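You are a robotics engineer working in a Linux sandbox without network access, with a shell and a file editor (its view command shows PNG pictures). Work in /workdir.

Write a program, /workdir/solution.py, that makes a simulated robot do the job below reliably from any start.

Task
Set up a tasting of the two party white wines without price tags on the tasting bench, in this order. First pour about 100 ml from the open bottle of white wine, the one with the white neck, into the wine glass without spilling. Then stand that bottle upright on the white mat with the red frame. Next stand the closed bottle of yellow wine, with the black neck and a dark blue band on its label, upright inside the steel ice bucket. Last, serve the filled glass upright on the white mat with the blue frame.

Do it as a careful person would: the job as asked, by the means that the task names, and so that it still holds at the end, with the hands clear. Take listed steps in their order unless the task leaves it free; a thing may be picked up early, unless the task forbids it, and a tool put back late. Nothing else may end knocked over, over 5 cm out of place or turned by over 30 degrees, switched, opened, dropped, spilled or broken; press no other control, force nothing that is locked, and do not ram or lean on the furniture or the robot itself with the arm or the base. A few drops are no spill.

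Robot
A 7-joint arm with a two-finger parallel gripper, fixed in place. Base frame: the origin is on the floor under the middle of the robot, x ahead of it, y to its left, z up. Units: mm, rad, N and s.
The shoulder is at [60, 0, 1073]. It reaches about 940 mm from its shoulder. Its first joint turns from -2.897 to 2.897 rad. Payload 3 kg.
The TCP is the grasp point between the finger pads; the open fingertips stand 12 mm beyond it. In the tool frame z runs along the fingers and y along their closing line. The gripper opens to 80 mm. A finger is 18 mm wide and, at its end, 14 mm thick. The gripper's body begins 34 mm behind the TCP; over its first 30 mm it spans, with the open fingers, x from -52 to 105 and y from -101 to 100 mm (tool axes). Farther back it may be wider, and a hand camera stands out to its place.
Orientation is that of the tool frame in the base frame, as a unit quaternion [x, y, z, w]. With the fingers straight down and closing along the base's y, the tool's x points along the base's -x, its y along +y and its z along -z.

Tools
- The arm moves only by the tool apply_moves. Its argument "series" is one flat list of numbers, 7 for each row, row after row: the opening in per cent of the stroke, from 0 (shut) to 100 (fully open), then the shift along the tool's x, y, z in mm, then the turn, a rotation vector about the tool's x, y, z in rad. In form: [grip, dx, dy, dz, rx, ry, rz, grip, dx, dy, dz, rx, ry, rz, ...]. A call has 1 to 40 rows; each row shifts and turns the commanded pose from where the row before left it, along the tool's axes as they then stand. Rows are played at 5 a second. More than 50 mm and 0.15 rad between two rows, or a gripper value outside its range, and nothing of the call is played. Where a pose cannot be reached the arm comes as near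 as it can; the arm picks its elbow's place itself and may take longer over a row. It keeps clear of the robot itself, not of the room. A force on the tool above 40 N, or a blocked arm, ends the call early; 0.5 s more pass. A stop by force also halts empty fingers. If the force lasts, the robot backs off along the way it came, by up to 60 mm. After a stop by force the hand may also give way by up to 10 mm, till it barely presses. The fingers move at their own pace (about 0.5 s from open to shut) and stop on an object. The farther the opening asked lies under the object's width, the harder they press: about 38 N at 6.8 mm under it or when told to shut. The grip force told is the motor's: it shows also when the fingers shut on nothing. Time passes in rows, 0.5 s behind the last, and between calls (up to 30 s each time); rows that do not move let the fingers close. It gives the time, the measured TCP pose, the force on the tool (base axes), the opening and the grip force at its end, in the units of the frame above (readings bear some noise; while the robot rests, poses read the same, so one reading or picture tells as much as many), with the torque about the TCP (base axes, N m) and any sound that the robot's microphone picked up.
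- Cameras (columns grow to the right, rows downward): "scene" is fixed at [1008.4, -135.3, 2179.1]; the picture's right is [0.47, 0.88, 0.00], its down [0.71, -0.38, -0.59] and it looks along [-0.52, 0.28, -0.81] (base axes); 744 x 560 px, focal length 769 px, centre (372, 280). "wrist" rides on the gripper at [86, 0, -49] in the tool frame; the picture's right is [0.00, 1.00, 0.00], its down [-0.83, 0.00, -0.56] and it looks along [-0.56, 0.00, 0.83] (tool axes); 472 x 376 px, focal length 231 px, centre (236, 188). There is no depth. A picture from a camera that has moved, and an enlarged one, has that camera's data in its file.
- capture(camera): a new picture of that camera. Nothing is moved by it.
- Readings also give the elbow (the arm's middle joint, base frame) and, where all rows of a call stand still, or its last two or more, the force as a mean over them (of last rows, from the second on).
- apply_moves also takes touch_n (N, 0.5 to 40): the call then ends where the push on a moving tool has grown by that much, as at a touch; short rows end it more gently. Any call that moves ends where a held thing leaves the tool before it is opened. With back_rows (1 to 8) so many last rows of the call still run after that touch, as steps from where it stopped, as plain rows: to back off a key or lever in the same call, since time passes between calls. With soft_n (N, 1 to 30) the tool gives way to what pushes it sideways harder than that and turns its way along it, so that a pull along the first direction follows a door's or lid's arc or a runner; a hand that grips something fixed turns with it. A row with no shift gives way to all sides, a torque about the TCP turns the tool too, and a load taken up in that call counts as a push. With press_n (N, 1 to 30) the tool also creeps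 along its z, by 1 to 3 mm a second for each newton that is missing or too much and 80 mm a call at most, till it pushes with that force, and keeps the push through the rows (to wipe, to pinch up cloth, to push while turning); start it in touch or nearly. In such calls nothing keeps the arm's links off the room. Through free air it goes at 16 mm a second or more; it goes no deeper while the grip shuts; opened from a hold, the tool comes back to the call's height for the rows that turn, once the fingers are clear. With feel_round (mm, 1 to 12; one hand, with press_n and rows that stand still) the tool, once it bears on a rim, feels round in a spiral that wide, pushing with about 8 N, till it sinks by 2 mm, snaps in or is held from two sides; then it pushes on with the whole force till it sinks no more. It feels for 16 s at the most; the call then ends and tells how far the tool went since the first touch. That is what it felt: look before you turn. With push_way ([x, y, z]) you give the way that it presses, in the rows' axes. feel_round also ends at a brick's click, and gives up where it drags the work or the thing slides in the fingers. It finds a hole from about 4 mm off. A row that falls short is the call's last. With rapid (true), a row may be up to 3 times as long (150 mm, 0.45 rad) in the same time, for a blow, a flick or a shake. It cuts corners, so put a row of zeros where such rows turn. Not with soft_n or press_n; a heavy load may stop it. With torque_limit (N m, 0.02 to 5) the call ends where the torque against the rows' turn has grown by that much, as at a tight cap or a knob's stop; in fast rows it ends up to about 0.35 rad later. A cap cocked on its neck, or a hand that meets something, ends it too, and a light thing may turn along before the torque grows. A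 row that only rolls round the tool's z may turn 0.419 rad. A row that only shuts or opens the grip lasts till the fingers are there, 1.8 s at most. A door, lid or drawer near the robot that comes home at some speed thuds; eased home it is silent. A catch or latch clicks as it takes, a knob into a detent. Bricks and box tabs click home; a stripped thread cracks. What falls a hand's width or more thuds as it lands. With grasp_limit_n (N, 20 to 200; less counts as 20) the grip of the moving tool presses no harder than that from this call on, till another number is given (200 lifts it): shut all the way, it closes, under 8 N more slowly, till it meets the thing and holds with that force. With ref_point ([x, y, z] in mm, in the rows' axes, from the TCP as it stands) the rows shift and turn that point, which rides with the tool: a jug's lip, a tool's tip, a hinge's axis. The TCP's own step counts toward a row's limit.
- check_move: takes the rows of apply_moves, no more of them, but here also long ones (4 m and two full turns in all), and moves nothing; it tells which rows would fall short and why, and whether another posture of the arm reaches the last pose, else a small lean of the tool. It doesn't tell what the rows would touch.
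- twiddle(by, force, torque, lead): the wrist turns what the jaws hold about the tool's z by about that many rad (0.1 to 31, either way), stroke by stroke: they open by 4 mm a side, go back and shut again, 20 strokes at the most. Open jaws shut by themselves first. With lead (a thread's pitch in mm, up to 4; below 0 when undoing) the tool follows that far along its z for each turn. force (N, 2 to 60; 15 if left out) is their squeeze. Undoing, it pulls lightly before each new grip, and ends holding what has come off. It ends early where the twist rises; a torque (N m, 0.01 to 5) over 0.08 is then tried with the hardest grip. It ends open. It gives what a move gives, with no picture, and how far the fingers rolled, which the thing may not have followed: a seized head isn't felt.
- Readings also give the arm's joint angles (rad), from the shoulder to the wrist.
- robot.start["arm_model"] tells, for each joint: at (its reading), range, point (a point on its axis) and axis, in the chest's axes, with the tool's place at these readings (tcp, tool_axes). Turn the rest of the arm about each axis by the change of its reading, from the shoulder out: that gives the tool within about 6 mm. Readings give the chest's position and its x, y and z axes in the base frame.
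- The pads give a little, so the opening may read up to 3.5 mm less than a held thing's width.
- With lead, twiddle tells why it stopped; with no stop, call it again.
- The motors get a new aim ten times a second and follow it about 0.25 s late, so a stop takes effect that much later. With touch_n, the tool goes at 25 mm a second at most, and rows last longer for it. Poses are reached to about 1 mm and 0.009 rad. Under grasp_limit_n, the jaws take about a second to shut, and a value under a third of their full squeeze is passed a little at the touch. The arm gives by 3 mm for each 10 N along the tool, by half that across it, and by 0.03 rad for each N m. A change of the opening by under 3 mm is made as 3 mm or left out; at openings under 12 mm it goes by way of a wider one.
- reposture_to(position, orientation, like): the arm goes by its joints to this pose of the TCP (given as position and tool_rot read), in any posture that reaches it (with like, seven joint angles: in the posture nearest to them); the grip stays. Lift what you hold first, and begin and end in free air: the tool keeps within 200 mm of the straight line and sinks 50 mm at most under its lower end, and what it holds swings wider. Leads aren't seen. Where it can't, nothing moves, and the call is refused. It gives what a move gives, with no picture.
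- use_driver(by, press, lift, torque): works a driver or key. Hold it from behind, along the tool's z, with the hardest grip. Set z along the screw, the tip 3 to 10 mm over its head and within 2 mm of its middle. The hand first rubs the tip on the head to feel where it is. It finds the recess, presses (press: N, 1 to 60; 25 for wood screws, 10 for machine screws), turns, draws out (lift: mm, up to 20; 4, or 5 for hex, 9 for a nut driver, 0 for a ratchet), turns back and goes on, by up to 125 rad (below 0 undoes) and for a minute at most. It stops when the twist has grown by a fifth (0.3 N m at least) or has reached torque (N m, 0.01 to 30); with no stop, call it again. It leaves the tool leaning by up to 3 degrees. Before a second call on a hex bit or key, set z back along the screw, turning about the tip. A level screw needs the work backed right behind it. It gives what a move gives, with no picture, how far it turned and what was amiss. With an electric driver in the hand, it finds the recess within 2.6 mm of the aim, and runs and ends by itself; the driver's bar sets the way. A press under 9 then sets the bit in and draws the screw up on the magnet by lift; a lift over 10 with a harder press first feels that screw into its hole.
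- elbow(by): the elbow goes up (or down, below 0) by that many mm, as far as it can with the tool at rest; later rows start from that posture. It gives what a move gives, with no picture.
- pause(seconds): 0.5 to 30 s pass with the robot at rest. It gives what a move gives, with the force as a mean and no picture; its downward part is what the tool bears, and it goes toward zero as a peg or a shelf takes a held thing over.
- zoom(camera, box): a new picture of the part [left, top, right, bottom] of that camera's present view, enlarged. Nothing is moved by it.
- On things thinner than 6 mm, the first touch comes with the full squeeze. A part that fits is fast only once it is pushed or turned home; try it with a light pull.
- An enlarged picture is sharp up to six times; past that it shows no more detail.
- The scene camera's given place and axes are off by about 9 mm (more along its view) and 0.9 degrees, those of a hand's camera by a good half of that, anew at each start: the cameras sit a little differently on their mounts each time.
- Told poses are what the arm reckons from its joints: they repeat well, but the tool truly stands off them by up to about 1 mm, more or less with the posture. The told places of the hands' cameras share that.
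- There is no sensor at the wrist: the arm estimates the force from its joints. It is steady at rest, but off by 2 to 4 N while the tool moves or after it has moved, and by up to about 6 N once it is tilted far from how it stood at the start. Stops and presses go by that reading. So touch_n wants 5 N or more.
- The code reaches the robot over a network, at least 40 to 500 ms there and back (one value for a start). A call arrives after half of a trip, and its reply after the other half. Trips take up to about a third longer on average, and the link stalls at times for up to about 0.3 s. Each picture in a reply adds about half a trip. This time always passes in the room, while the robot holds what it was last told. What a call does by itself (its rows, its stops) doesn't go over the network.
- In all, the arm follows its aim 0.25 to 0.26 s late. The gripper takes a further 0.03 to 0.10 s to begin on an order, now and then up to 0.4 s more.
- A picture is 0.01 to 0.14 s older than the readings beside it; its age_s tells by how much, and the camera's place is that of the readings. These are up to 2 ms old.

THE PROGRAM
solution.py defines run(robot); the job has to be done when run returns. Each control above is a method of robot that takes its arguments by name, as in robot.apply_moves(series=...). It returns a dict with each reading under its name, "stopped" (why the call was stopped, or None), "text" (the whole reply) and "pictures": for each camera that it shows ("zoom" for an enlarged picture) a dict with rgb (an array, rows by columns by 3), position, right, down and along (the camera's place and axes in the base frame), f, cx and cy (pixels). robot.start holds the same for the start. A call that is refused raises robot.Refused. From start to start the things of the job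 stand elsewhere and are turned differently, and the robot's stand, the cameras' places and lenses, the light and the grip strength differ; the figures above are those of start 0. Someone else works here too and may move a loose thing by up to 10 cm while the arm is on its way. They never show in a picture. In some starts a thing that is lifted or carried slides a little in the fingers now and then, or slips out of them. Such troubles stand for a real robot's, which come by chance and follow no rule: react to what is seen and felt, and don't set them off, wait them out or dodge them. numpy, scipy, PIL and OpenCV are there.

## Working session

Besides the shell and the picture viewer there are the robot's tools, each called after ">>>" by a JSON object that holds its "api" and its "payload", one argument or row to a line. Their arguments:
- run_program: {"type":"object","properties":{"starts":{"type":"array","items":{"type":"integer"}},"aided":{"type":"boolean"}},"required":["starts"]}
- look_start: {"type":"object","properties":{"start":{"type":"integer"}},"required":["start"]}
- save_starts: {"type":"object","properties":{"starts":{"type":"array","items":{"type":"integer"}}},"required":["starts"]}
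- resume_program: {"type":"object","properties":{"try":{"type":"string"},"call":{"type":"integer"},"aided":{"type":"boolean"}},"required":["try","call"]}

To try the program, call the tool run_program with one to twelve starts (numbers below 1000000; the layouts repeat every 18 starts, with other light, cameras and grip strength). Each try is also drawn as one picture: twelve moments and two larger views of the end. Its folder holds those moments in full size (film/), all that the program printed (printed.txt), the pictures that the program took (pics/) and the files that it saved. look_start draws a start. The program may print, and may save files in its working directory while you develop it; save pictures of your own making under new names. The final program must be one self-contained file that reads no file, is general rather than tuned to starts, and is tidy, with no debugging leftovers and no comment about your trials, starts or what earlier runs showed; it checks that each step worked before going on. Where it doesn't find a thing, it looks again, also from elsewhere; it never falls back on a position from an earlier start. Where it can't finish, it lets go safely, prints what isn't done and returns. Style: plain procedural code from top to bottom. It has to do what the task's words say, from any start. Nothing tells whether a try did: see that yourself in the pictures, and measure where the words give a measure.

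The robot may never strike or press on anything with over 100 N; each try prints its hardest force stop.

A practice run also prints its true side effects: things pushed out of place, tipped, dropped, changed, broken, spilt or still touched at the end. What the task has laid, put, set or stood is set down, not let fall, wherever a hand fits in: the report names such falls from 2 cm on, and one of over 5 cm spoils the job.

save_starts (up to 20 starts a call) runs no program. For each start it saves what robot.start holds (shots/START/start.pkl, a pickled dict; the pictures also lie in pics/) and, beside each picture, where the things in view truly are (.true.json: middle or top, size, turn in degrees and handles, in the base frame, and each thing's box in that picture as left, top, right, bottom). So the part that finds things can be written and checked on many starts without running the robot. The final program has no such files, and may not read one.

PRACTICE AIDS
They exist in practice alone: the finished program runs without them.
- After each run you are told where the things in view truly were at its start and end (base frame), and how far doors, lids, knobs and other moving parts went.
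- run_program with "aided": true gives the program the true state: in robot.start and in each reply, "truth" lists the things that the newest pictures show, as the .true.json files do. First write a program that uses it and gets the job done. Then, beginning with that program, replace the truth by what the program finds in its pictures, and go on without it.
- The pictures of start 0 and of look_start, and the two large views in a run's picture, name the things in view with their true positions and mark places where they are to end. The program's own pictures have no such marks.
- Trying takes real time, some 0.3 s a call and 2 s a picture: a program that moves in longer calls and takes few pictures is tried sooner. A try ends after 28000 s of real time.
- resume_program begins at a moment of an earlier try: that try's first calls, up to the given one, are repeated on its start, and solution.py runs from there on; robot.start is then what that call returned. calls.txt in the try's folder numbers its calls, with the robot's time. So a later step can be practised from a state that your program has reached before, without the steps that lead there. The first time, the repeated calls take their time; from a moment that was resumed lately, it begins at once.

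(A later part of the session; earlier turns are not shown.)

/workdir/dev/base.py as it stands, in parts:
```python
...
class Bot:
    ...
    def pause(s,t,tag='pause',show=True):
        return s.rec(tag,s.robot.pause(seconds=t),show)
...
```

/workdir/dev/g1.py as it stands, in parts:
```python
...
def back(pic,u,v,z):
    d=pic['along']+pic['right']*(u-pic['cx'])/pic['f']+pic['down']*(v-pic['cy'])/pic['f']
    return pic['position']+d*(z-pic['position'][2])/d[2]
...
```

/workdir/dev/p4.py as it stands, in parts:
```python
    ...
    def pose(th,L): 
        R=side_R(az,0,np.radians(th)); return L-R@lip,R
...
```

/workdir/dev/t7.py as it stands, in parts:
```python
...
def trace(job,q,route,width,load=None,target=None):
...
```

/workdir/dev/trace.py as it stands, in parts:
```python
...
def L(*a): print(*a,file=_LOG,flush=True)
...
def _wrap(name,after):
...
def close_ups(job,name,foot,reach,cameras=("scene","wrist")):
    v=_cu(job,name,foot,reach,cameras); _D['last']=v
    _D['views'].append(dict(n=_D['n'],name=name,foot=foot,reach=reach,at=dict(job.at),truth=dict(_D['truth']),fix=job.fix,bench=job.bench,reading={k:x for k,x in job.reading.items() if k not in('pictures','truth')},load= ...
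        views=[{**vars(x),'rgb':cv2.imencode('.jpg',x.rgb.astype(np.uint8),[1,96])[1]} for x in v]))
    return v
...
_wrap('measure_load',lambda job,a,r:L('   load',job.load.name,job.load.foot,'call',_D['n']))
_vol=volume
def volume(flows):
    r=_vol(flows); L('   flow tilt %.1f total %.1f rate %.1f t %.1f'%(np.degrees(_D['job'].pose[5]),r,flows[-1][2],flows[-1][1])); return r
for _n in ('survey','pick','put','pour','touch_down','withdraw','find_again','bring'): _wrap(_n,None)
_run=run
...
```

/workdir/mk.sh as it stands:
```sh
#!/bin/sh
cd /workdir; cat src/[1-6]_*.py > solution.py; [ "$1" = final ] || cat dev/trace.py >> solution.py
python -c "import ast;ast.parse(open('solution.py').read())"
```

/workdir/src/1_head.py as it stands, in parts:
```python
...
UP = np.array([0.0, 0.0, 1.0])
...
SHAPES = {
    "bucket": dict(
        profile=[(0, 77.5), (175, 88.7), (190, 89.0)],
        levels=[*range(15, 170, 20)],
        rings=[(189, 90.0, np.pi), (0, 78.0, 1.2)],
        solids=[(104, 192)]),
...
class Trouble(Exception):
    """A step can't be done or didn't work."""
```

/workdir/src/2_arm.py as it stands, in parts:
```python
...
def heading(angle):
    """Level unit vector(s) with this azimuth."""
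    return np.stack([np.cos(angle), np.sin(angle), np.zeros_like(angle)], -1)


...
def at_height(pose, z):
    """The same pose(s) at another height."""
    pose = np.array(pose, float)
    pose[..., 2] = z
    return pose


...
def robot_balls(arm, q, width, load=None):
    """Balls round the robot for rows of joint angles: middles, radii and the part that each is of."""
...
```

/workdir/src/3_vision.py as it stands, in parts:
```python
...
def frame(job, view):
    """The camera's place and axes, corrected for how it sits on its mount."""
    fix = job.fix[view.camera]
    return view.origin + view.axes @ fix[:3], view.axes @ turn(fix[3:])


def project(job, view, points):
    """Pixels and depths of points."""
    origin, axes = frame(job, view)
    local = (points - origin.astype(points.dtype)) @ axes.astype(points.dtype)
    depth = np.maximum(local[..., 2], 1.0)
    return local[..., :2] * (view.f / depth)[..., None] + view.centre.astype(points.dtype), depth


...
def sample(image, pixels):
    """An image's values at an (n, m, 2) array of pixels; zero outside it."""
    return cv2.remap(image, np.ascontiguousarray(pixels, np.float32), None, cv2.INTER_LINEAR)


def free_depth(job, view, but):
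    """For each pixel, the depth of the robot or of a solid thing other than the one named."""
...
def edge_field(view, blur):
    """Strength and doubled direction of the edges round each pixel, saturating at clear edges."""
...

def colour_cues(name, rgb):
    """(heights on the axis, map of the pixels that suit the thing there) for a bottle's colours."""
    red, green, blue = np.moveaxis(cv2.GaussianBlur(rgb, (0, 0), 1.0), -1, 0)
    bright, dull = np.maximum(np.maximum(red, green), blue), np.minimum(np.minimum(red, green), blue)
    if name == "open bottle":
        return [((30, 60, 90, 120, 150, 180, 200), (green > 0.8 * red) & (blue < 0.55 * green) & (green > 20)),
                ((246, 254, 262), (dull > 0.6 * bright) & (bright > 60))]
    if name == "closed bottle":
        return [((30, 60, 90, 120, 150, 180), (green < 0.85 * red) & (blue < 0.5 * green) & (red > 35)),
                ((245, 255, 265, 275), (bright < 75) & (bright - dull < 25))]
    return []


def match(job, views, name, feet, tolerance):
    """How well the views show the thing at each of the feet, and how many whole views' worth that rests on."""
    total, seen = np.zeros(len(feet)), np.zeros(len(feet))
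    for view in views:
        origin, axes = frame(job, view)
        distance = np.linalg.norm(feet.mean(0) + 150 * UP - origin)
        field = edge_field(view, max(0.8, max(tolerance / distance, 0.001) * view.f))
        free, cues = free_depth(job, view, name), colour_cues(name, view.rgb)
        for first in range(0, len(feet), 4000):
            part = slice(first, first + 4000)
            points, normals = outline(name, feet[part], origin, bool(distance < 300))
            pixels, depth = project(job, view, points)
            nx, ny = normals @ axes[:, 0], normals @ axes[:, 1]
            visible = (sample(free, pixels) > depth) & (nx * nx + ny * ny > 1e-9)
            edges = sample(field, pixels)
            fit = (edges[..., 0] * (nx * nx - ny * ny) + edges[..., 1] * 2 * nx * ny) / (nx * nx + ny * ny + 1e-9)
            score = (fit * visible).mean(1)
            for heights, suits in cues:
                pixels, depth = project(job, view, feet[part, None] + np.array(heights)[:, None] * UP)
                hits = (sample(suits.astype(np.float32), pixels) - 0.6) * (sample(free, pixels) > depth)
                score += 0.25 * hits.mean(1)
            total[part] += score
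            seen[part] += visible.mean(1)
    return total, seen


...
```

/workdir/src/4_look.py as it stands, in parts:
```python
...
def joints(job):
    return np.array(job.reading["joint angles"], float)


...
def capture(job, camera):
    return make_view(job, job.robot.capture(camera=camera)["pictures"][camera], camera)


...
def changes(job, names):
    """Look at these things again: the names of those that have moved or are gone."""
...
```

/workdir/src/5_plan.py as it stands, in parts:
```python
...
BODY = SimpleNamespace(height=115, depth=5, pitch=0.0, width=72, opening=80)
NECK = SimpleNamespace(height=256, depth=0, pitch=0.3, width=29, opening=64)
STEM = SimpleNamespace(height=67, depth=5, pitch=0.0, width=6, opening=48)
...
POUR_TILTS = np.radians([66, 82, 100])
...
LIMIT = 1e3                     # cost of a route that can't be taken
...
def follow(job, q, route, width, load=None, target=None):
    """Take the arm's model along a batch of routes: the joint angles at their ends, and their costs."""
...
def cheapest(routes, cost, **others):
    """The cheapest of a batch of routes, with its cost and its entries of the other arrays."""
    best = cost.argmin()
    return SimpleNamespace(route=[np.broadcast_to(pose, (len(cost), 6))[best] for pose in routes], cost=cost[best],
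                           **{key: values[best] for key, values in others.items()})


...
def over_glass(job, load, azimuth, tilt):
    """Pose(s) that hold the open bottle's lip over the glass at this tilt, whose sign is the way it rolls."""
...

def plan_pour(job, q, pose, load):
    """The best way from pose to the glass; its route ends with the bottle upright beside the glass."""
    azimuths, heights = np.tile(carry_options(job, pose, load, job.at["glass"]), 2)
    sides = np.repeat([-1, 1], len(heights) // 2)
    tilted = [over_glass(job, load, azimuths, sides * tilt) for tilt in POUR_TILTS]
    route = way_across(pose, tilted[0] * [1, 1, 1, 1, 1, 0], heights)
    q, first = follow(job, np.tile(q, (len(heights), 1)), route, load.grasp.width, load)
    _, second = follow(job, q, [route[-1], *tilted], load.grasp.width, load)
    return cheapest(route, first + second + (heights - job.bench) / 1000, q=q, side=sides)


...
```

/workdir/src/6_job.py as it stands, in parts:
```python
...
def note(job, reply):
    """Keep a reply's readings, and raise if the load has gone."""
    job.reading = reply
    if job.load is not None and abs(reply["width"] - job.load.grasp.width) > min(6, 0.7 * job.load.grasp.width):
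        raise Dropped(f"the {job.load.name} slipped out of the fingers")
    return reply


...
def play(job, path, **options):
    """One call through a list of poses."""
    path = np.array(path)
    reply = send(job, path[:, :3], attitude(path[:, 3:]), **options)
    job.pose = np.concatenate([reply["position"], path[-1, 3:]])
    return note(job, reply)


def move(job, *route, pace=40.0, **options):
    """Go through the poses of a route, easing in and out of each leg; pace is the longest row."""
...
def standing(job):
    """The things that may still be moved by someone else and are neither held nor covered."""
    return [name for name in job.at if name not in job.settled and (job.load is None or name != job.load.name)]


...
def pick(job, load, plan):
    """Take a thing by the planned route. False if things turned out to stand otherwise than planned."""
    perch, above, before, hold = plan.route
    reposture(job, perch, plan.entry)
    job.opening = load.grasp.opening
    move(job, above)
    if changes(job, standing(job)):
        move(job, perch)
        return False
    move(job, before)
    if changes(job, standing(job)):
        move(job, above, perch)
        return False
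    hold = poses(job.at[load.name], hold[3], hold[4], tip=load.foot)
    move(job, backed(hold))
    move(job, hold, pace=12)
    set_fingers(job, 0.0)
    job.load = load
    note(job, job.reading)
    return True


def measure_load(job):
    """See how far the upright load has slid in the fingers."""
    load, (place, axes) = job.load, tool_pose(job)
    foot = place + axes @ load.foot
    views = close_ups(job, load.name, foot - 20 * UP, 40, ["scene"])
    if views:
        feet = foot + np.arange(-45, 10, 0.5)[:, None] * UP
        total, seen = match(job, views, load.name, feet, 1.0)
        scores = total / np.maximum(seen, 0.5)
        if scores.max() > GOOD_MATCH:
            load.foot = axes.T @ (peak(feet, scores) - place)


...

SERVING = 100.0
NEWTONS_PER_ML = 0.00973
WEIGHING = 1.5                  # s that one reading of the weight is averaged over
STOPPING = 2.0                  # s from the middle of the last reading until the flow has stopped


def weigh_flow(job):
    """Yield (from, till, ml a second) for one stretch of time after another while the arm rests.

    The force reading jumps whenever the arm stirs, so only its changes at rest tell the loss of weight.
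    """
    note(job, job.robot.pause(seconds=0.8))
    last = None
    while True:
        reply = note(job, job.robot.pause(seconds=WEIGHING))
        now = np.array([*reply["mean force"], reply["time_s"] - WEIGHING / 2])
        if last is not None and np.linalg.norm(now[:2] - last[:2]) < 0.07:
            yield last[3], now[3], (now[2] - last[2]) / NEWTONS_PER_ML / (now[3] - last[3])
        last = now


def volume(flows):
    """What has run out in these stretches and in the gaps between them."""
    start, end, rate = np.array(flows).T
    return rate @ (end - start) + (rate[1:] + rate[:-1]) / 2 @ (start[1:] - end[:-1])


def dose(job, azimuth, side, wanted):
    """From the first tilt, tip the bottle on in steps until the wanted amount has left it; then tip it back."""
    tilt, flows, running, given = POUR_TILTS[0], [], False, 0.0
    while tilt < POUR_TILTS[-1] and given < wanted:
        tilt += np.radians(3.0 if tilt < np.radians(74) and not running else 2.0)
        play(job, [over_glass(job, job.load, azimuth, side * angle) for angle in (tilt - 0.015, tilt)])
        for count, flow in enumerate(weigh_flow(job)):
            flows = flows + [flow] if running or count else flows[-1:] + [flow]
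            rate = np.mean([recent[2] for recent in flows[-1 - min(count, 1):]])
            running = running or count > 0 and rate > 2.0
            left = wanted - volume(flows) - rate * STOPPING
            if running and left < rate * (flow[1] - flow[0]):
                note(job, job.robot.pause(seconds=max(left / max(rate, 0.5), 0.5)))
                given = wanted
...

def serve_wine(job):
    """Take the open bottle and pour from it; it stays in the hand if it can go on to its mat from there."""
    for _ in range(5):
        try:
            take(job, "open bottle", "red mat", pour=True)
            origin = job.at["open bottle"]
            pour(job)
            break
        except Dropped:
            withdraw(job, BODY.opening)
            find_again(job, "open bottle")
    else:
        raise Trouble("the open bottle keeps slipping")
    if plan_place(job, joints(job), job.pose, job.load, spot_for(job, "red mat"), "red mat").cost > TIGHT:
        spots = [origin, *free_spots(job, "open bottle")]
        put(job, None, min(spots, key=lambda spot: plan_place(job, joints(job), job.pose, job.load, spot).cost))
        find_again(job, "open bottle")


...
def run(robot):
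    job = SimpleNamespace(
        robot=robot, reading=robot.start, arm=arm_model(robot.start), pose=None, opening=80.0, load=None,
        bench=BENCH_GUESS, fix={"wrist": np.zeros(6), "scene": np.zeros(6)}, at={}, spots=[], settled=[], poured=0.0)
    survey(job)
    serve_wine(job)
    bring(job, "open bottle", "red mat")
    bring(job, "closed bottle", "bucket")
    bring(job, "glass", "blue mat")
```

View /workdir/pics/a.png

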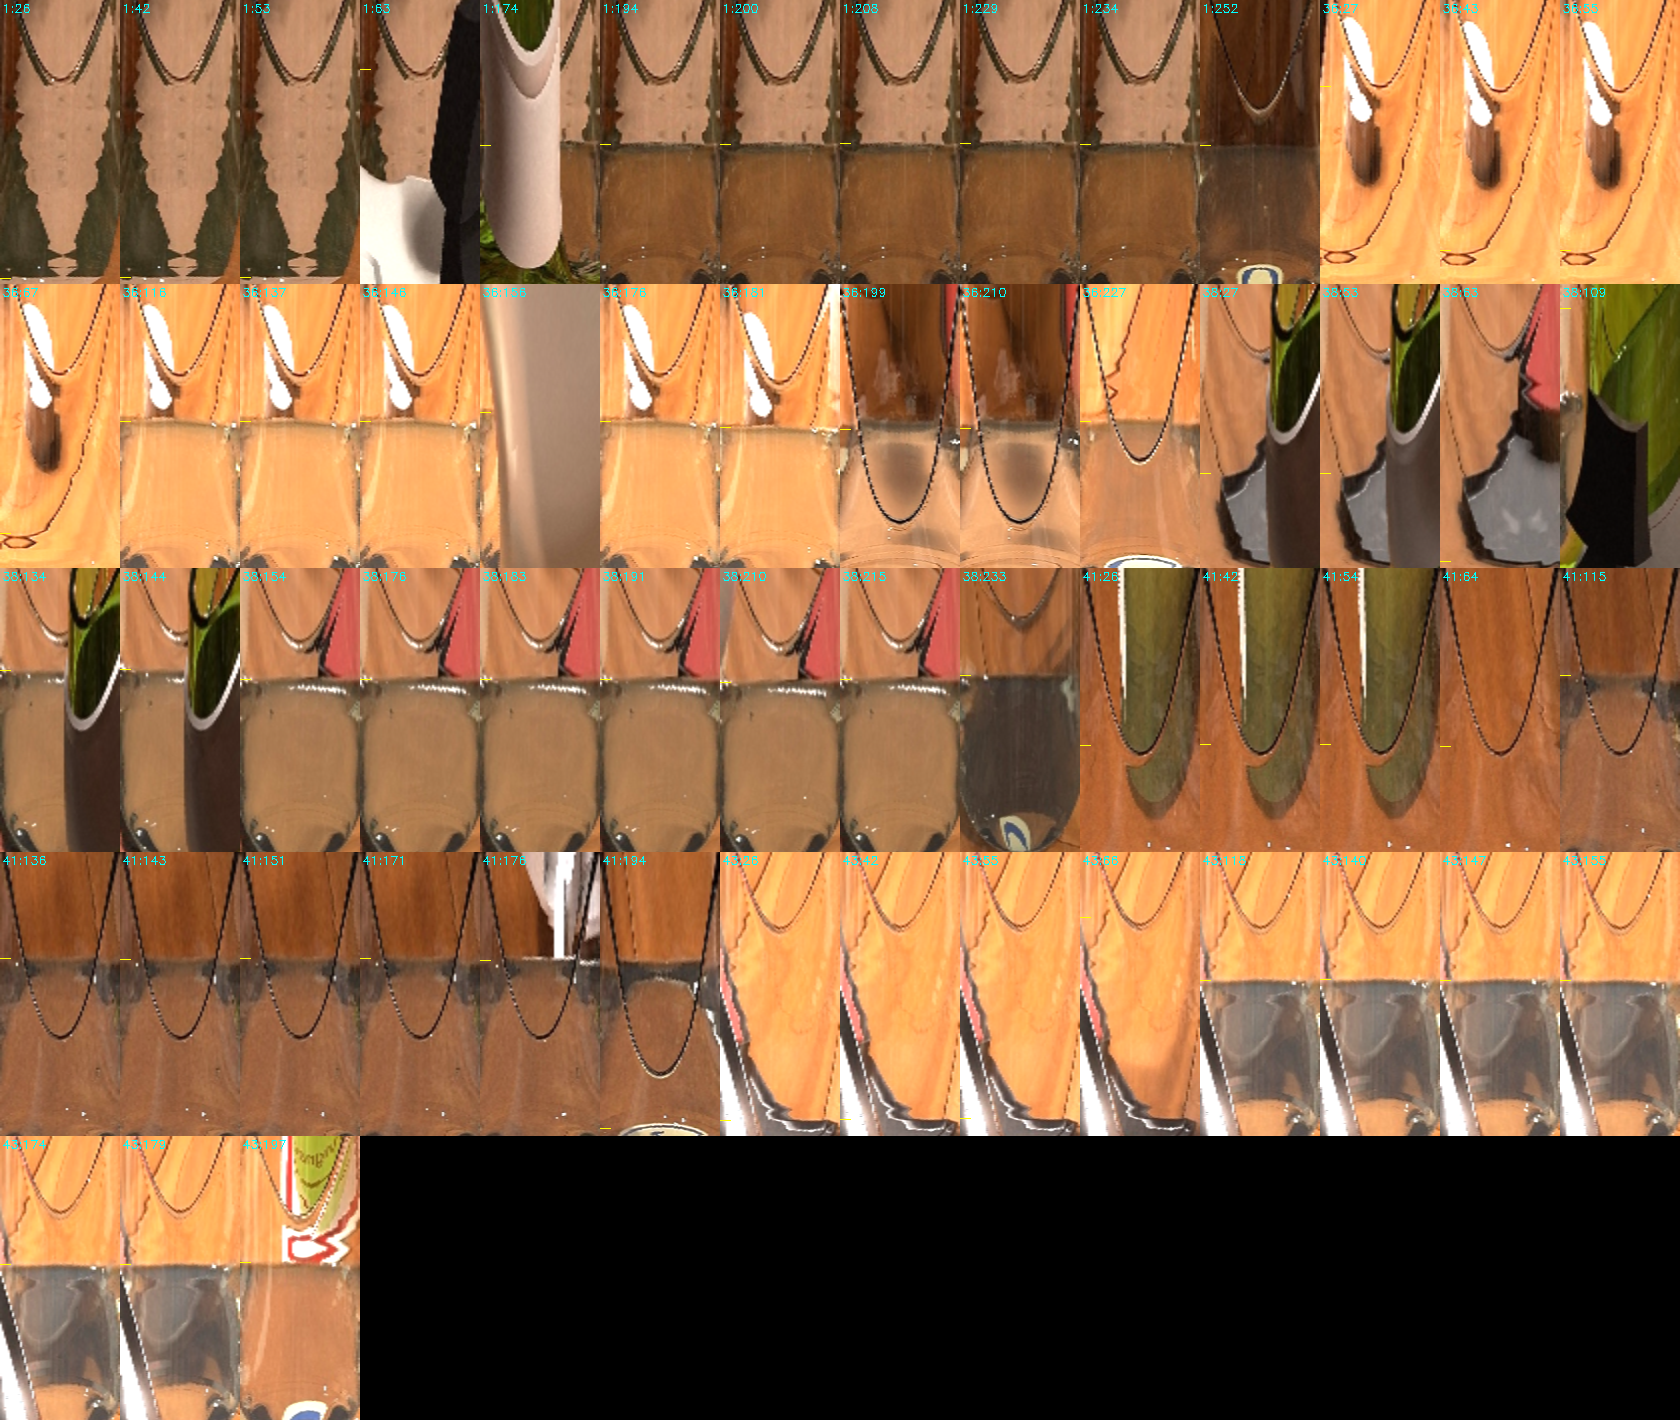

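```bash
cd /workdir; python dev/lv2.py 016_start1 017_start36 017_start38 017_start41 017_start43 | sed 's/start//; s/vis //; s/2nd //' | paste - - -
```

```text
1 26 g0.89 1.00 z 105.2 s 0.68 0.39	1 42 g0.89 1.00 z 105.5 s 0.68 0.39	1 53 g0.88 1.00 z 105.5 s 0.66 0.38
1 63 g0.91 0.35 z 157.5 s 0.53 0.40	1 174 g0.88 0.26 z 138.5 s 0.58 0.27	1 194 g0.88 1.00 z 138.8 s 0.68 0.37
1 200 g0.88 1.00 z 138.8 s 0.68 0.38	1 208 g0.88 1.00 z 139.0 s 0.68 0.39	1 229 g0.89 1.00 z 139.0 s 0.69 0.37
1 234 g0.89 1.00 z 138.8 s 0.70 0.39	1 252 g0.90 1.00 z 138.5 s 0.63 0.34	36 27 g0.76 0.77 z 153.2 s 0.38 0.35
36 43 g0.82 1.00 z 112.2 s 0.36 0.30	36 55 g0.81 1.00 z 112.2 s 0.35 0.29	36 67 g0.82 1.00 z 112.5 s 0.36 0.30
36 116 g0.82 1.00 z 140.5 s 0.65 0.30	36 137 g0.82 1.00 z 140.5 s 0.65 0.30	36 146 g0.82 1.00 z 140.5 s 0.65 0.30
36 156 g0.23 0.22 z 142.8 s 0.18 0.13	36 176 g0.82 1.00 z 140.5 s 0.64 0.30	36 181 g0.79 1.00 z 139.0 s 0.65 0.30
36 199 g0.91 1.00 z 138.5 s 0.62 0.51	36 210 g0.91 1.00 z 138.8 s 0.61 0.49	36 227 g0.83 1.00 z 140.5 s 0.65 0.58
38 27 g0.85 0.56 z 127.5 s 0.53 0.45	38 53 g0.84 0.56 z 127.5 s 0.51 0.46	38 63 g0.84 0.89 z 105.5 s 0.83 0.43
38 109 g0.60 0.04 z 168.8 s 0.06 0.05	38 134 g0.84 0.55 z 149.2 s 0.73 0.41	38 144 g0.80 0.56 z 149.5 s 0.69 0.40
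38 154 g0.83 1.00 z 147.0 s 0.75 0.50	38 176 g0.82 1.00 z 147.0 s 0.74 0.50	38 183 g0.82 1.00 z 147.0 s 0.74 0.50
38 191 g0.82 1.00 z 147.0 s 0.76 0.50	38 210 g0.68 0.74 z 146.2 s 0.83 0.55	38 215 g0.82 1.00 z 147.0 s 0.75 0.50
38 233 g0.82 1.00 z 148.0 s 0.69 0.25	41 26 g0.85 1.00 z 130.5 s 0.24 0.14	41 42 g0.85 1.00 z 130.8 s 0.26 0.13
41 54 g0.84 1.00 z 130.8 s 0.25 0.14	41 64 g0.87 1.00 z 130.2 s 0.28 0.16	41 115 g0.83 1.00 z 148.0 s 0.50 0.37
41 136 g0.86 1.00 z 148.2 s 0.49 0.31	41 143 g0.86 1.00 z 148.0 s 0.48 0.32	41 151 g0.86 1.00 z 148.2 s 0.50 0.34
41 171 g0.86 1.00 z 148.2 s 0.50 0.35	41 176 g0.85 1.00 z 147.8 s 0.62 0.37	41 194 g0.88 1.00 z 105.8 s 0.66 0.64
43 26 g0.72 1.00 z 107.8 s 0.31 0.30	43 42 g0.73 1.00 z 108.0 s 0.31 0.30	43 55 g0.73 1.00 z 108.2 s 0.31 0.31
43 66 g0.68 1.00 z 158.5 s 0.31 0.29	43 118 g0.73 1.00 z 142.8 s 0.80 0.31	43 140 g0.72 1.00 z 143.0 s 0.79 0.34
43 147 g0.72 1.00 z 142.8 s 0.79 0.31	43 155 g0.71 1.00 z 142.8 s 0.81 0.33	43 174 g0.71 1.00 z 142.8 s 0.80 0.35
43 179 g0.72 1.00 z 142.8 s 0.79 0.35	43 197 g0.84 1.00 z 143.2 s 0.74 0.50	
```

```bash
cd /workdir; python - <<'E'
import numpy as np
h,r=np.array([(10, 37.3), (186, 37.3), (200, 34.5), (210, 27.5), (218, 20.0), (226, 16.0),(238, 13.8), (275, 12.6), (293, 12.6)]).T
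z=np.arange(10,293,.5); R=np.interp(z,h,r)-3
prev=None
for th in range(66,102,2):
    y=np.clip((-9.6+(293-z)*np.tan(np.radians(90-th)))/R,-1,1)
    if th>90: y=np.clip((-9.6+(293-z)*np.tan(np.radians(90-th)))/R,-1,1)
    V=(R*R*(np.pi-np.arccos(y)+y*np.sqrt(1-y*y))).sum()*.5/1000
    print(th,round(V),prev and round((prev-V)/2),end=' | '); prev=V
E
sed -n 30,36p runs/017_start41/trace.txt | cut -c1-200; grep -h "judge" runs/017_start*/trace.txt | awk '{print $2,$3}' | sort | uniq -c | sort -rn | head -3;  grep -h "judge" runs/017_start*/trace.txt | grep -E " 0\.[0-5]| -0\.[0-9][0-9] \[" | cut -c1-100
```

```text
66 757 None | 68 755 1 | 70 751 2 | 72 743 4 | 74 730 6 | 76 711 9 | 78 684 14 | 80 644 20 | 82 582 31 | 84 502 40 | 86 415 44 | 88 325 45 | 90 237 44 | 92 155 41 | 94 84 35 | 96 36 24 | 98 14 11 | 100 5 5 |    judge glass call 54 sw 0.66 [385.  551.7 930.1] err [ 2.  -1.3]
# 55 apply 1 t 73.3 [145.2, 558.2, 1044.9] F [1.4, 2.6, 0.6] T [0.12, 0.04, -0.12] w 79.9 0.0 q [1.389, 0.206, 0.396, 2.293, -1.752, 1.532, -0.663] 
# 56 apply 12 t 76.7 [222.7, 590.4, 1044.7] F [1.4, 2.2, 0.8] T [-0.04, 0.03, -0.09] w 79.9 0.1 q [1.288, 0.255, 0.318, 2.215, -1.895, 1.401, -0.672] 
# 57 apply 3 t 78.5 [222.8, 589.9, 1044.7] F [1.39, 2.74, 0.57] T [-0.02, 0.07, -0.14] w 70.7 42.3 q [1.288, 0.253, 0.318, 2.217, -1.895, 1.403, -0.668] 
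>> pour [] call 57
# 58 apply 7 t 81.0 [222.5, 591.0, 1144.8] F [1.1, 2.2, -10.7] T [-0.02, 0.04, -0.11] w 70.7 42.4 q [1.26, 0.075, 0.332, 2.189, -1.819, 1.316, -0.852] 
   INHAND open bottle [31.2 -0.3  4.9] tilt 0
     50 glass call
     46 blue mat
     35 closed bottle
   judge closed bottle call 25 sw 0.93 [576.   80.1 930. ] err [0.  0.1]
   judge glass call 27 sw 0.78 [385.3 478.2 930. ] err [ 0.3 -0.8]
   judge red mat call 33 sw 0.67 [295.1 374.2 930. ] err [0.1 0.2]
   judge blue mat call 35 sw 0.67 [426.6 245.3 930. ] err [0.6 0.3]
   judge blue mat call 48 sw 0.65 [426.6 245.3 930. ] err [0.6 0.3]
   judge bucket call 50 sw 0.70 [646.3 307.1 930. ] err [ 0.3 -0.9]
   judge red mat call 61 s 0.76 [295.1 374.2 930. ] err [0.1 0.2]
   judge blue mat call 62 s 0.79 [426.6 245.3 930. ] err [0.6 0.3]
   judge red mat call 111 s 0.75 [295.1 374.2 930. ] err [0.1 0.2]
   judge blue mat call 112 s 0.79 [426.6 245.3 930. ] err [0.6 0.3]
   judge bucket call 113 s 0.77 [646.2 306.8 930. ] err [ 0.2 -1.2]
   judge blue mat call 132 w 0.78 [424.6 245.3 930. ] err [-1.4  0.3]
   judge blue mat call 140 sw 0.75 [426.6 245.3 930. ] err [0.6 0.3]
   judge blue mat call 153 sw 0.72 [426.6 245.3 930. ] err [0.6 0.3]
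   judge bucket call 154 s 0.72 [646.4 307.1 930. ] err [ 0.4 -0.9]
   judge glass call 156 sw 0.82 [383.3 479.2 930. ] err [-1.7  0.2]
   judge blue mat call 174 sw 0.79 [426.6 245.3 930. ] err [0.6 0.3]
   judge blue mat call 179 sw 0.73 [426.6 245.3 930. ] err [0.6 0.3]
   judge blue mat call 187 s 0.79 [426.6 245.3 930. ] err [0.6 0.3]
   judge blue mat call 208 sw 0.76 [424.6 245.3 930. ] err [-1.4  0.3]
   judge blue mat call 215  None [424.6 245.3 930. ] err [-1.4  0.3]
   judge glass call 227 sw 0.85 [425.4 244.5 931.5] err [ 0.4 -0.5]
   judge open bottle call 23 sw 0.67 [132.2 621.  930. ] err [ 0.2 -1. ]
   judge closed bottle call 25 sw 0.83 [451.3 190.2 930. ] err [ 0.3 -0.8]
   judge glass call 27 sw 0.71 [277.4 598.6 930. ] err [ 0.4 -1.4]
   judge open bottle call 50 sw 0.64 [132.3 620.8 930. ] err [ 0.3 -1.2]
   judge closed bottle call 61 s 0.84 [451.5 189.9 930. ] err [ 0.5 -1.1]
   judge open bottle call 121 sw 0.56 [132.4 620.  930. ] err [ 0.4 -1. ]
   judge open bottle call 166 sw 0.60 [352.3 736.2 931.5] err [ 0.3 -0.8]
   judge closed bottle call 175 sw 0.79 [451.5 190.2 930. ] err [ 0.5 -0.8]
   judge glass call 210 sw 0.80 [277.3 598.9 930. ] err [ 0.3 -1.1]
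   judge bucket call 21 sw 0.55 [645.8 390.8 930.1] err [-2.2 -2.2]
   judge red mat call 32 sw 0.57 [405.7 711.6 930.1] err [2.7 0.6]
   judge bucket call 36 sw 0.62 [649.2 393.5 930.1] err [1.2 0.5]
   judge open bottle call 38 sw 0.73 [228.3 592.1 930.1] err [1.3 0.1]
   judge blue mat call 47 sw 0.62 [444.5 443.2 930.1] err [1.5 0.2]
   judge bucket call 49 sw 0.58 [650.  392.3 930.1] err [ 2.  -0.7]
   judge blue mat call 61 s 0.57 [442.5 441.2 930.1] err [-0.5 -1.8]
   judge bucket call 62 s 0.55 [650.  392.3 930.1] err [ 2.  -0.7]
   judge blue mat call 112 s 0.57 [442.5 441.2 930.1] err [-0.5 -1.8]
   judge bucket call 113 s 0.55 [649.7 391.9 930.1] err [ 1.7 -1.1]
   judge blue mat call 131 s 0.58 [442.5 441.2 930.1] err [-0.5 -1.8]
   judge blue mat call 138 s 0.57 [442.5 441.2 930.1] err [-0.5 -1.8]
   judge bucket call 140 sw 0.59 [648.4 390.2 930.1] err [ 0.4 -2.8]
   judge bucket call 150 s 0.56 [649.8 391.7 930.1] err [ 1.8 -1.3]
   judge blue mat call 169 sw 0.56 [444.5 441.2 930.1] err [ 1.5 -1.8]
   judge bucket call 21 sw 0.70 [532.3 330.2 929.9] err [0.3 0.2]
   judge open bottle call 23 sw 0.75 [ 72.3 573.2 929.9] err [-0.7  0.2]
   judge closed bottle call 24 s 1.00 [396.6 167.2 929.9] err [-0.4  0.2]
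   judge bucket call 36 sw 0.61 [533.3 330.5 929.9] err [1.3 0.5]
   judge blue mat call 62 s None [315.1 389.6 929.9] err [ 0.1 -0.4]
   judge bucket call 63 s 0.68 [532.4 328.9 929.9] err [ 0.4 -1.1]
   judge blue mat call 113 s None [315.1 389.6 929.9] err [ 0.1 -0.4]
   judge blue mat call 135 s None [315.1 389.6 929.9] err [ 0.1 -0.4]
   judge blue mat call 142 s None [315.1 389.6 929.9] err [ 0.1 -0.4]
   judge glass call 147 s 0.73 [425.2 433.8 929.9] err [ 0.2 -1.2]
   judge blue mat call 153 s 0.79 [315.1 389.6 929.9] err [ 0.1 -0.4]
   judge blue mat call 172 s 0.78 [315.1 389.6 929.9] err [ 0.1 -0.4]
   judge blue mat call 177 sw 0.79 [315.1 389.6 929.9] err [ 0.1 -0.4]
   judge glass call 179 sw 0.58 [425.4 435.3 929.9] err [0.4 0.3]
   judge blue mat call 185 s 0.78 [315.1 389.6 929.9] err [ 0.1 -0.4]
```

```bash
cd /workdir; python - <<'E'
s=open('src/6_job.py').read()
a=s.index('SERVING = 100.0'); b=s.index('def serve_wine(')
s=s[:a]+'''SERVING = 100.0
NEWTONS_PER_ML = 0.00973
# What the glass holds up to a level, and what one more degree of tilt lets out of the bottle at most.
GLASS_LEVELS, GLASS_VOLUMES = (112, 116, 121, 126, 131, 141, 175), (17, 27, 42, 60, 80, 123, 270)
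TILT_DEGREES, TILT_YIELDS = (68, 74, 78, 81, 84), (8, 14, 25, 37, 45)
LEVELS = np.arange(108, 176, 0.25)


def level_marks(job, foot):
    """For each level, how clearly the scene camera shows an edge on the glass's far wall. None if that is hidden."""
    for view in close_ups(job, "glass", foot, 12, ["scene"]):
        origin, axes = frame(job, view)
        points, tangents = far_wall(foot, origin, LEVELS, 60)
        normals = np.cross(tangents, points - origin)
        fit, visible = edge_fit(job, view, edge_field(view, 0.0006 * view.f), free_depth(job, view, "glass"), points, normals)
        if visible.mean(1).min() > 0.3:
            return np.where(visible, fit, np.nan)
    return None


def wine_seen(job, foot, empty, least, most):
    """The wine in the glass, if a level between these volumes shows that the empty glass's marks don't have."""
    marks = None if empty is None else level_marks(job, foot)
    if marks is None:
        return None
    both = np.isfinite(marks + empty)
    scores = np.where(both, marks - np.maximum(empty, 0), 0).sum(1) / np.maximum(both.sum(1), 20)
    volume = np.interp(LEVELS[scores.argmax()], GLASS_LEVELS, GLASS_VOLUMES)
    return volume if scores.max() > 0.3 and least < volume < most else None


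def weigh_flow(job):
    """The ml a second that leave the bottle, from its loss of weight while the arm rests.

    The force reading jumps whenever the arm stirs, so only readings with a steady level force count.
    """
    steady = []
    while len(steady) < 3 or steady[-1][3] - steady[0][3] < 3.0:
        reply = note(job, job.robot.pause(seconds=0.5))
        now = np.array([*reply["mean force"], reply["time_s"]])
        steady = [then for then in steady if np.linalg.norm(then[:2] - now[:2]) < 0.09] + [now]
    _, _, weights, times = np.array(steady).T
    return np.polyfit(times, weights, 1)[0] / NEWTONS_PER_ML


def dose(job, azimuth, side, empty):
    """From the first tilt, tip the bottle on in steps until the glass holds a serving; then tip it back."""
    tilt, flow, amount = POUR_TILTS[0], 0.0, 0.0
    while tilt < POUR_TILTS[-1] and job.poured + 1.5 * flow < SERVING - 4:
        missing = min(SERVING - job.poured - 4 * flow, 45)
        began = job.reading["time_s"]
        if missing > 4:
            tilt += np.radians(min(missing / np.interp(np.degrees(tilt) + 0.5, TILT_DEGREES, TILT_YIELDS), 3))
            play(job, [over_glass(job, job.load, azimuth, side * tilt)])
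        trickle, flow = amount, weigh_flow(job)
        amount = flow * (job.reading["time_s"] - began)
        if job.poured or flow > 2.0:
            job.poured += amount + (0 if job.poured else max(trickle, 0))
        job.poured = wine_seen(job, job.at["glass"], empty, job.poured - 40, job.poured + 40) or job.poured
    play(job, [over_glass(job, job.load, azimuth, side * angle) for angle in tilt - np.radians([4, 8, 12, 15])])
    note(job, job.robot.pause(seconds=1.5))


def pour(job):
    """Bring the held bottle over the glass and pour what is missing of a serving."""
    load = job.load
    for _ in range(4):
        plan = plan_pour(job, joints(job), job.pose, load)
        if plan.cost >= LIMIT:
            raise Trouble("no room to pour")
        move(job, *plan.route[1:], pace=25)
        if not changes(job, standing(job)):
            break
    measure_load(job)
    azimuth = plan.route[-1][3]
    move(job, over_glass(job, load, azimuth, plan.side * POUR_TILTS[0]), pace=25)
    measure_load(job, False)
    dose(job, azimuth, plan.side, level_marks(job, job.at["glass"]))
    move(job, plan.route[-1], pace=25)
    if job.poured < 0.85 * SERVING:
        raise Trouble("the bottle ran dry")


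'''+s[b:]
s=s.replace('''def measure_load(job):
    """See how far the upright load has slid in the fingers."""
''','''def measure_load(job, real=True):
    """See how far the upright load has slid in the fingers."""
    if not real:
        return
''')
s=s.replace('''    note(job, job.reading)
    return True
''','''    note(job, job.reading)
    measure_load(job, False)
    move(job, at_height(job.pose, job.pose[2] + 15), pace=4)
    measure_load(job, False)
    return True
''')
s=s.replace("at={}, spots=[]","eye=np.array(robot.start[\"pictures\"][\"scene\"][\"position\"]), at={}, spots=[]")
open('src/6_job.py','w').write(s)

s=open('src/3_vision.py').read()
s=s.replace('''def colour_cues(''','''def edge_fit(job, view, field, free, points, normals):
    """How well the view's edges at these points lie across their normals, and which of the points can be seen."""
    axes = frame(job, view)[1]
    pixels, depth = project(job, view, points)
    nx, ny = normals @ axes[:, 0], normals @ axes[:, 1]
    edges = sample(field, pixels)
    fit = (edges[..., 0] * (nx * nx - ny * ny) + edges[..., 1] * 2 * nx * ny) / (nx * nx + ny * ny + 1e-9)
    return fit, (sample(free, pixels) > depth) & (nx * nx + ny * ny > 1e-9)


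def far_wall(foot, eye, levels, count):
    """Arcs at these levels on the wall of the glass that is farthest from eye: their points and tangents."""
    angles = np.arctan2(*(foot - eye)[1::-1]) + np.linspace(-1.1, 1.1, count)
    radii = np.interp(levels, *np.array(SHAPES["glass"]["profile"]).T) - 1.5
    return foot + levels[:, None, None] * UP + radii[:, None, None] * heading(angles), heading(angles + np.pi / 2)


def colour_cues(''')
a=s.index("            pixels, depth = project(job, view, points)\n            nx, ny"); b=s.index("            score = (fit * visible)")
s=s[:a]+"            fit, visible = edge_fit(job, view, field, free, points, normals)\n"+s[b:]
s=s.replace("        origin, axes = frame(job, view)\n        distance","        origin = frame(job, view)[0]\n        distance")
open('src/3_vision.py','w').write(s)

s=open('src/5_plan.py').read()
s=s.replace('''def plan_pour(''','''def hidden_share(job, q, load):
    """For rows of joint angles: how much of the wine's level the robot and its load hide from the scene camera."""
    middles, radii, _ = robot_balls(job.arm, q, load.grasp.width, load)
    lines = far_wall(job.at["glass"], job.eye, np.array([115.0, 140.0]), 5)[0].reshape(-1, 3) - job.eye
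    length = np.linalg.norm(lines, axis=1)
    along = (middles - job.eye) @ (lines / length[:, None]).T
    outside = ((middles - job.eye) ** 2).sum(-1) - (radii + 3) ** 2
    return ((along < length) & (along ** 2 > outside[..., None])).any(1).mean(1)


def plan_pour(''')
s=s.replace('''    _, second = follow(job, q, [route[-1], *tilted], load.grasp.width, load)
    return cheapest(route, first + second + (heights - job.bench) / 1000, q=q, side=sides)
''','''    pouring, second = follow(job, q, [route[-1], *tilted[:2]], load.grasp.width, load)
    second = np.maximum(second, follow(job, pouring, tilted[1:], load.grasp.width, load)[1])
    cost = first + second + 4 * hidden_share(job, pouring, load) ** 2 + (heights - job.bench) / 1000
    return cheapest(route, cost, q=q, side=sides)
''')
open('src/5_plan.py','w').write(s)

t=open('dev/trace.py').read()
a=t.index('_vol=volume'); b=t.index("for _n in ('survey'")
t=t[:a]+'''_wrap('weigh_flow',lambda job,a,r:L('   flow tilt %.2f poured %.1f rate %.2f t %.1f'%(np.degrees(job.pose[5]),job.poured,r,job.reading['time_s'])))
_wrap('wine_seen',lambda job,a,r:L('   seen',r and '%.1f'%r,'weighed %.1f'%job.poured,'call',_D['n']))
_ml=measure_load
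def measure_load(job,*a):
    v=capture(job,'wrist')
    _D['views'].append(dict(n=_D['n'],name='held',foot=None,reach=0,at=dict(job.at),truth=dict(_D['truth']),fix=job.fix,bench=job.bench,reading={k:x for k,x in job.reading.items() if k not in('pictures','truth')},load=vars(job.load).copy(),
        views=[{**vars(v),'rgb':cv2.imencode('.jpg',v.rgb.astype(np.uint8),[1,96])[1]}]))
    return _ml(job,*a)
'''+t[b:]
open('dev/trace.py','w').write(t)
E
./mk.sh; cat dev/t5.py
```

```text
import sys,glob,pickle,time
for f in ('1_head','2_arm','3_vision','5_plan'): exec(open(f'src/{f}.py').read())
exec(open('dev/layouts.py').read())
np.set_printoptions(precision=2,suppress=True,linewidth=190)
s=pickle.load(open('shots/0/start.pkl','rb'))
def mk(k):
    return SimpleNamespace(arm=arm_model(s),bench=930.,at={n:np.array([*p,930.]) for n,p in LAY[k].items()},load=None)
def rel(p,f): return int(round(np.degrees((p[3]-polar(f)[1]+np.pi)%(2*np.pi)-np.pi)))
def show(job,name,grasp,goal,pour):
    load=held(name,grasp); l=p=plan_step(job,load,job.at[goal],goal,pour); o=f'[{p.q[2]:.1f}] {rel(p.route[-1],job.at[name])}:{p.cost:.1f}'
    if pour:
        l=plan_pour(job,l.q,l.route[-1],load); o+=f' P{rel(l.route[-1],job.at["glass"])},{l.side},{l.route[2][2]-930:.0f}:{l.cost:.1f}'
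    l=plan_place(job,l.q,l.route[-1],load,job.at[goal],goal); o+=f' >{rel(l.route[-1],job.at[goal])},{l.route[2][2]-930:.0f}:{l.cost:.1f}'
    if pour and l.cost>TIGHT: o+=' N'+show(job,name,NECK,goal,False)
    return o
if __name__=='__main__':
  for k in range(18):
    job=mk(k); t=time.time(); out=[]
    for name,g,goal,pour in (('open bottle',BODY,'red mat',True),('closed bottle',NECK,'bucket',False),('glass',STEM,'blue mat',False)):
        out.append(show(job,name,g,goal,pour)); job.at[name]=job.at[goal]
    print(k,' | '.join(out),'%.1fs'%(time.time()-t))
```

```bash
cd /workdir; python - <<'E'
s=open('dev/t5.py').read()
s=s.replace("load=None)\ndef rel","load=None,eye=np.array(pickle.load(open(f'shots/{k}/start.pkl','rb'))['pictures']['scene']['position']))\ndef rel")
s=s.replace("""o+=f' P{rel""","""qq=follow(job,l.q[None],[l.route[-1][None],*[over_glass(job,load,l.route[-1][3],l.side*t)[None] for t in POUR_TILTS[:2]]],72,load)[0]; o+=f' hid{hidden_share(job,qq,load)[0]:.1f}'; o+=f' P{rel""")
s=s.replace("(('open bottle',BODY,'red mat',True),('closed bottle',NECK,'bucket',False),('glass',STEM,'blue mat',False))","(('open bottle',BODY,'red mat',True),('closed bottle',NECK,'bucket',False),('glass',STEM,'blue mat',False))[:int(sys.argv[1])]")
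open('dev/t5.py','w').write(s)
E
python dev/t5.py 1
```

```text
0 [-0.0] -60:0.1 hid0.0 P-105,-1,215:2.6 >-75,215:0.4 2.6s
1 [0.6] -98:0.1 hid0.0 P-120,-1,215:2.6 >-52,215:0.5 2.4s
2 [0.5] -68:0.1 hid0.0 P-98,-1,215:2.6 >-75,345:2014.8 N[0.0] -68:0.1 >-52,486:2.2 3.9s
3 [0.6] -98:0.1 hid0.0 P-82,1,215:2.6 >-82,215:0.4 2.5s
4 [0.6] -105:0.1 hid0.0 P-52,1,215:2.6 >-82,215:0.4 1.5s
5 [-0.1] -52:0.1 hid0.0 P-98,-1,215:2.6 >-68,440:2.2 2.6s
6 [0.6] -90:0.1 hid0.0 P-75,1,215:2.6 >-45,215:0.4 1.5s
7 [0.6] -82:0.2 hid0.0 P-60,1,215:2.6 >-52,215:0.4 2.6s
8 [0.6] -98:0.2 hid0.0 P-105,-1,215:2.6 >-98,345:3108.3 N[0.7] -98:0.1 >-38,581:2.1 3.5s
9 [-0.0] -60:0.1 hid0.1 P-68,1,215:2.7 >-68,215:0.9 1.5s
10 [0.6] -82:0.1 hid0.0 P-98,-1,215:2.6 >-45,215:0.4 2.5s
11 [-0.0] -83:0.1 hid0.0 P-98,1,215:2.6 >-60,215:0.5 1.4s
12 [0.6] -90:0.1 hid0.0 P-68,1,215:2.6 >-68,215:0.6 1.5s
13 [0.6] -82:0.1 hid0.0 P-45,1,215:2.6 >-52,215:0.4 2.3s
14 [-0.0] -60:0.2 hid0.0 P-7,1,215:2.8 >-75,345:2.4 1.5s
15 [0.6] -82:0.1 hid0.0 P-60,1,215:2.6 >-90,345:1.8 1.4s
16 [0.5] -75:0.1 hid0.0 P-68,1,215:2.6 >-60,215:0.8 1.5s
17 [0.5] -68:0.5 hid0.0 P-68,1,215:3.4 >-82,345:2097.8 N[0.6] 67:0.2 >67,356:0.6 2.5s
```

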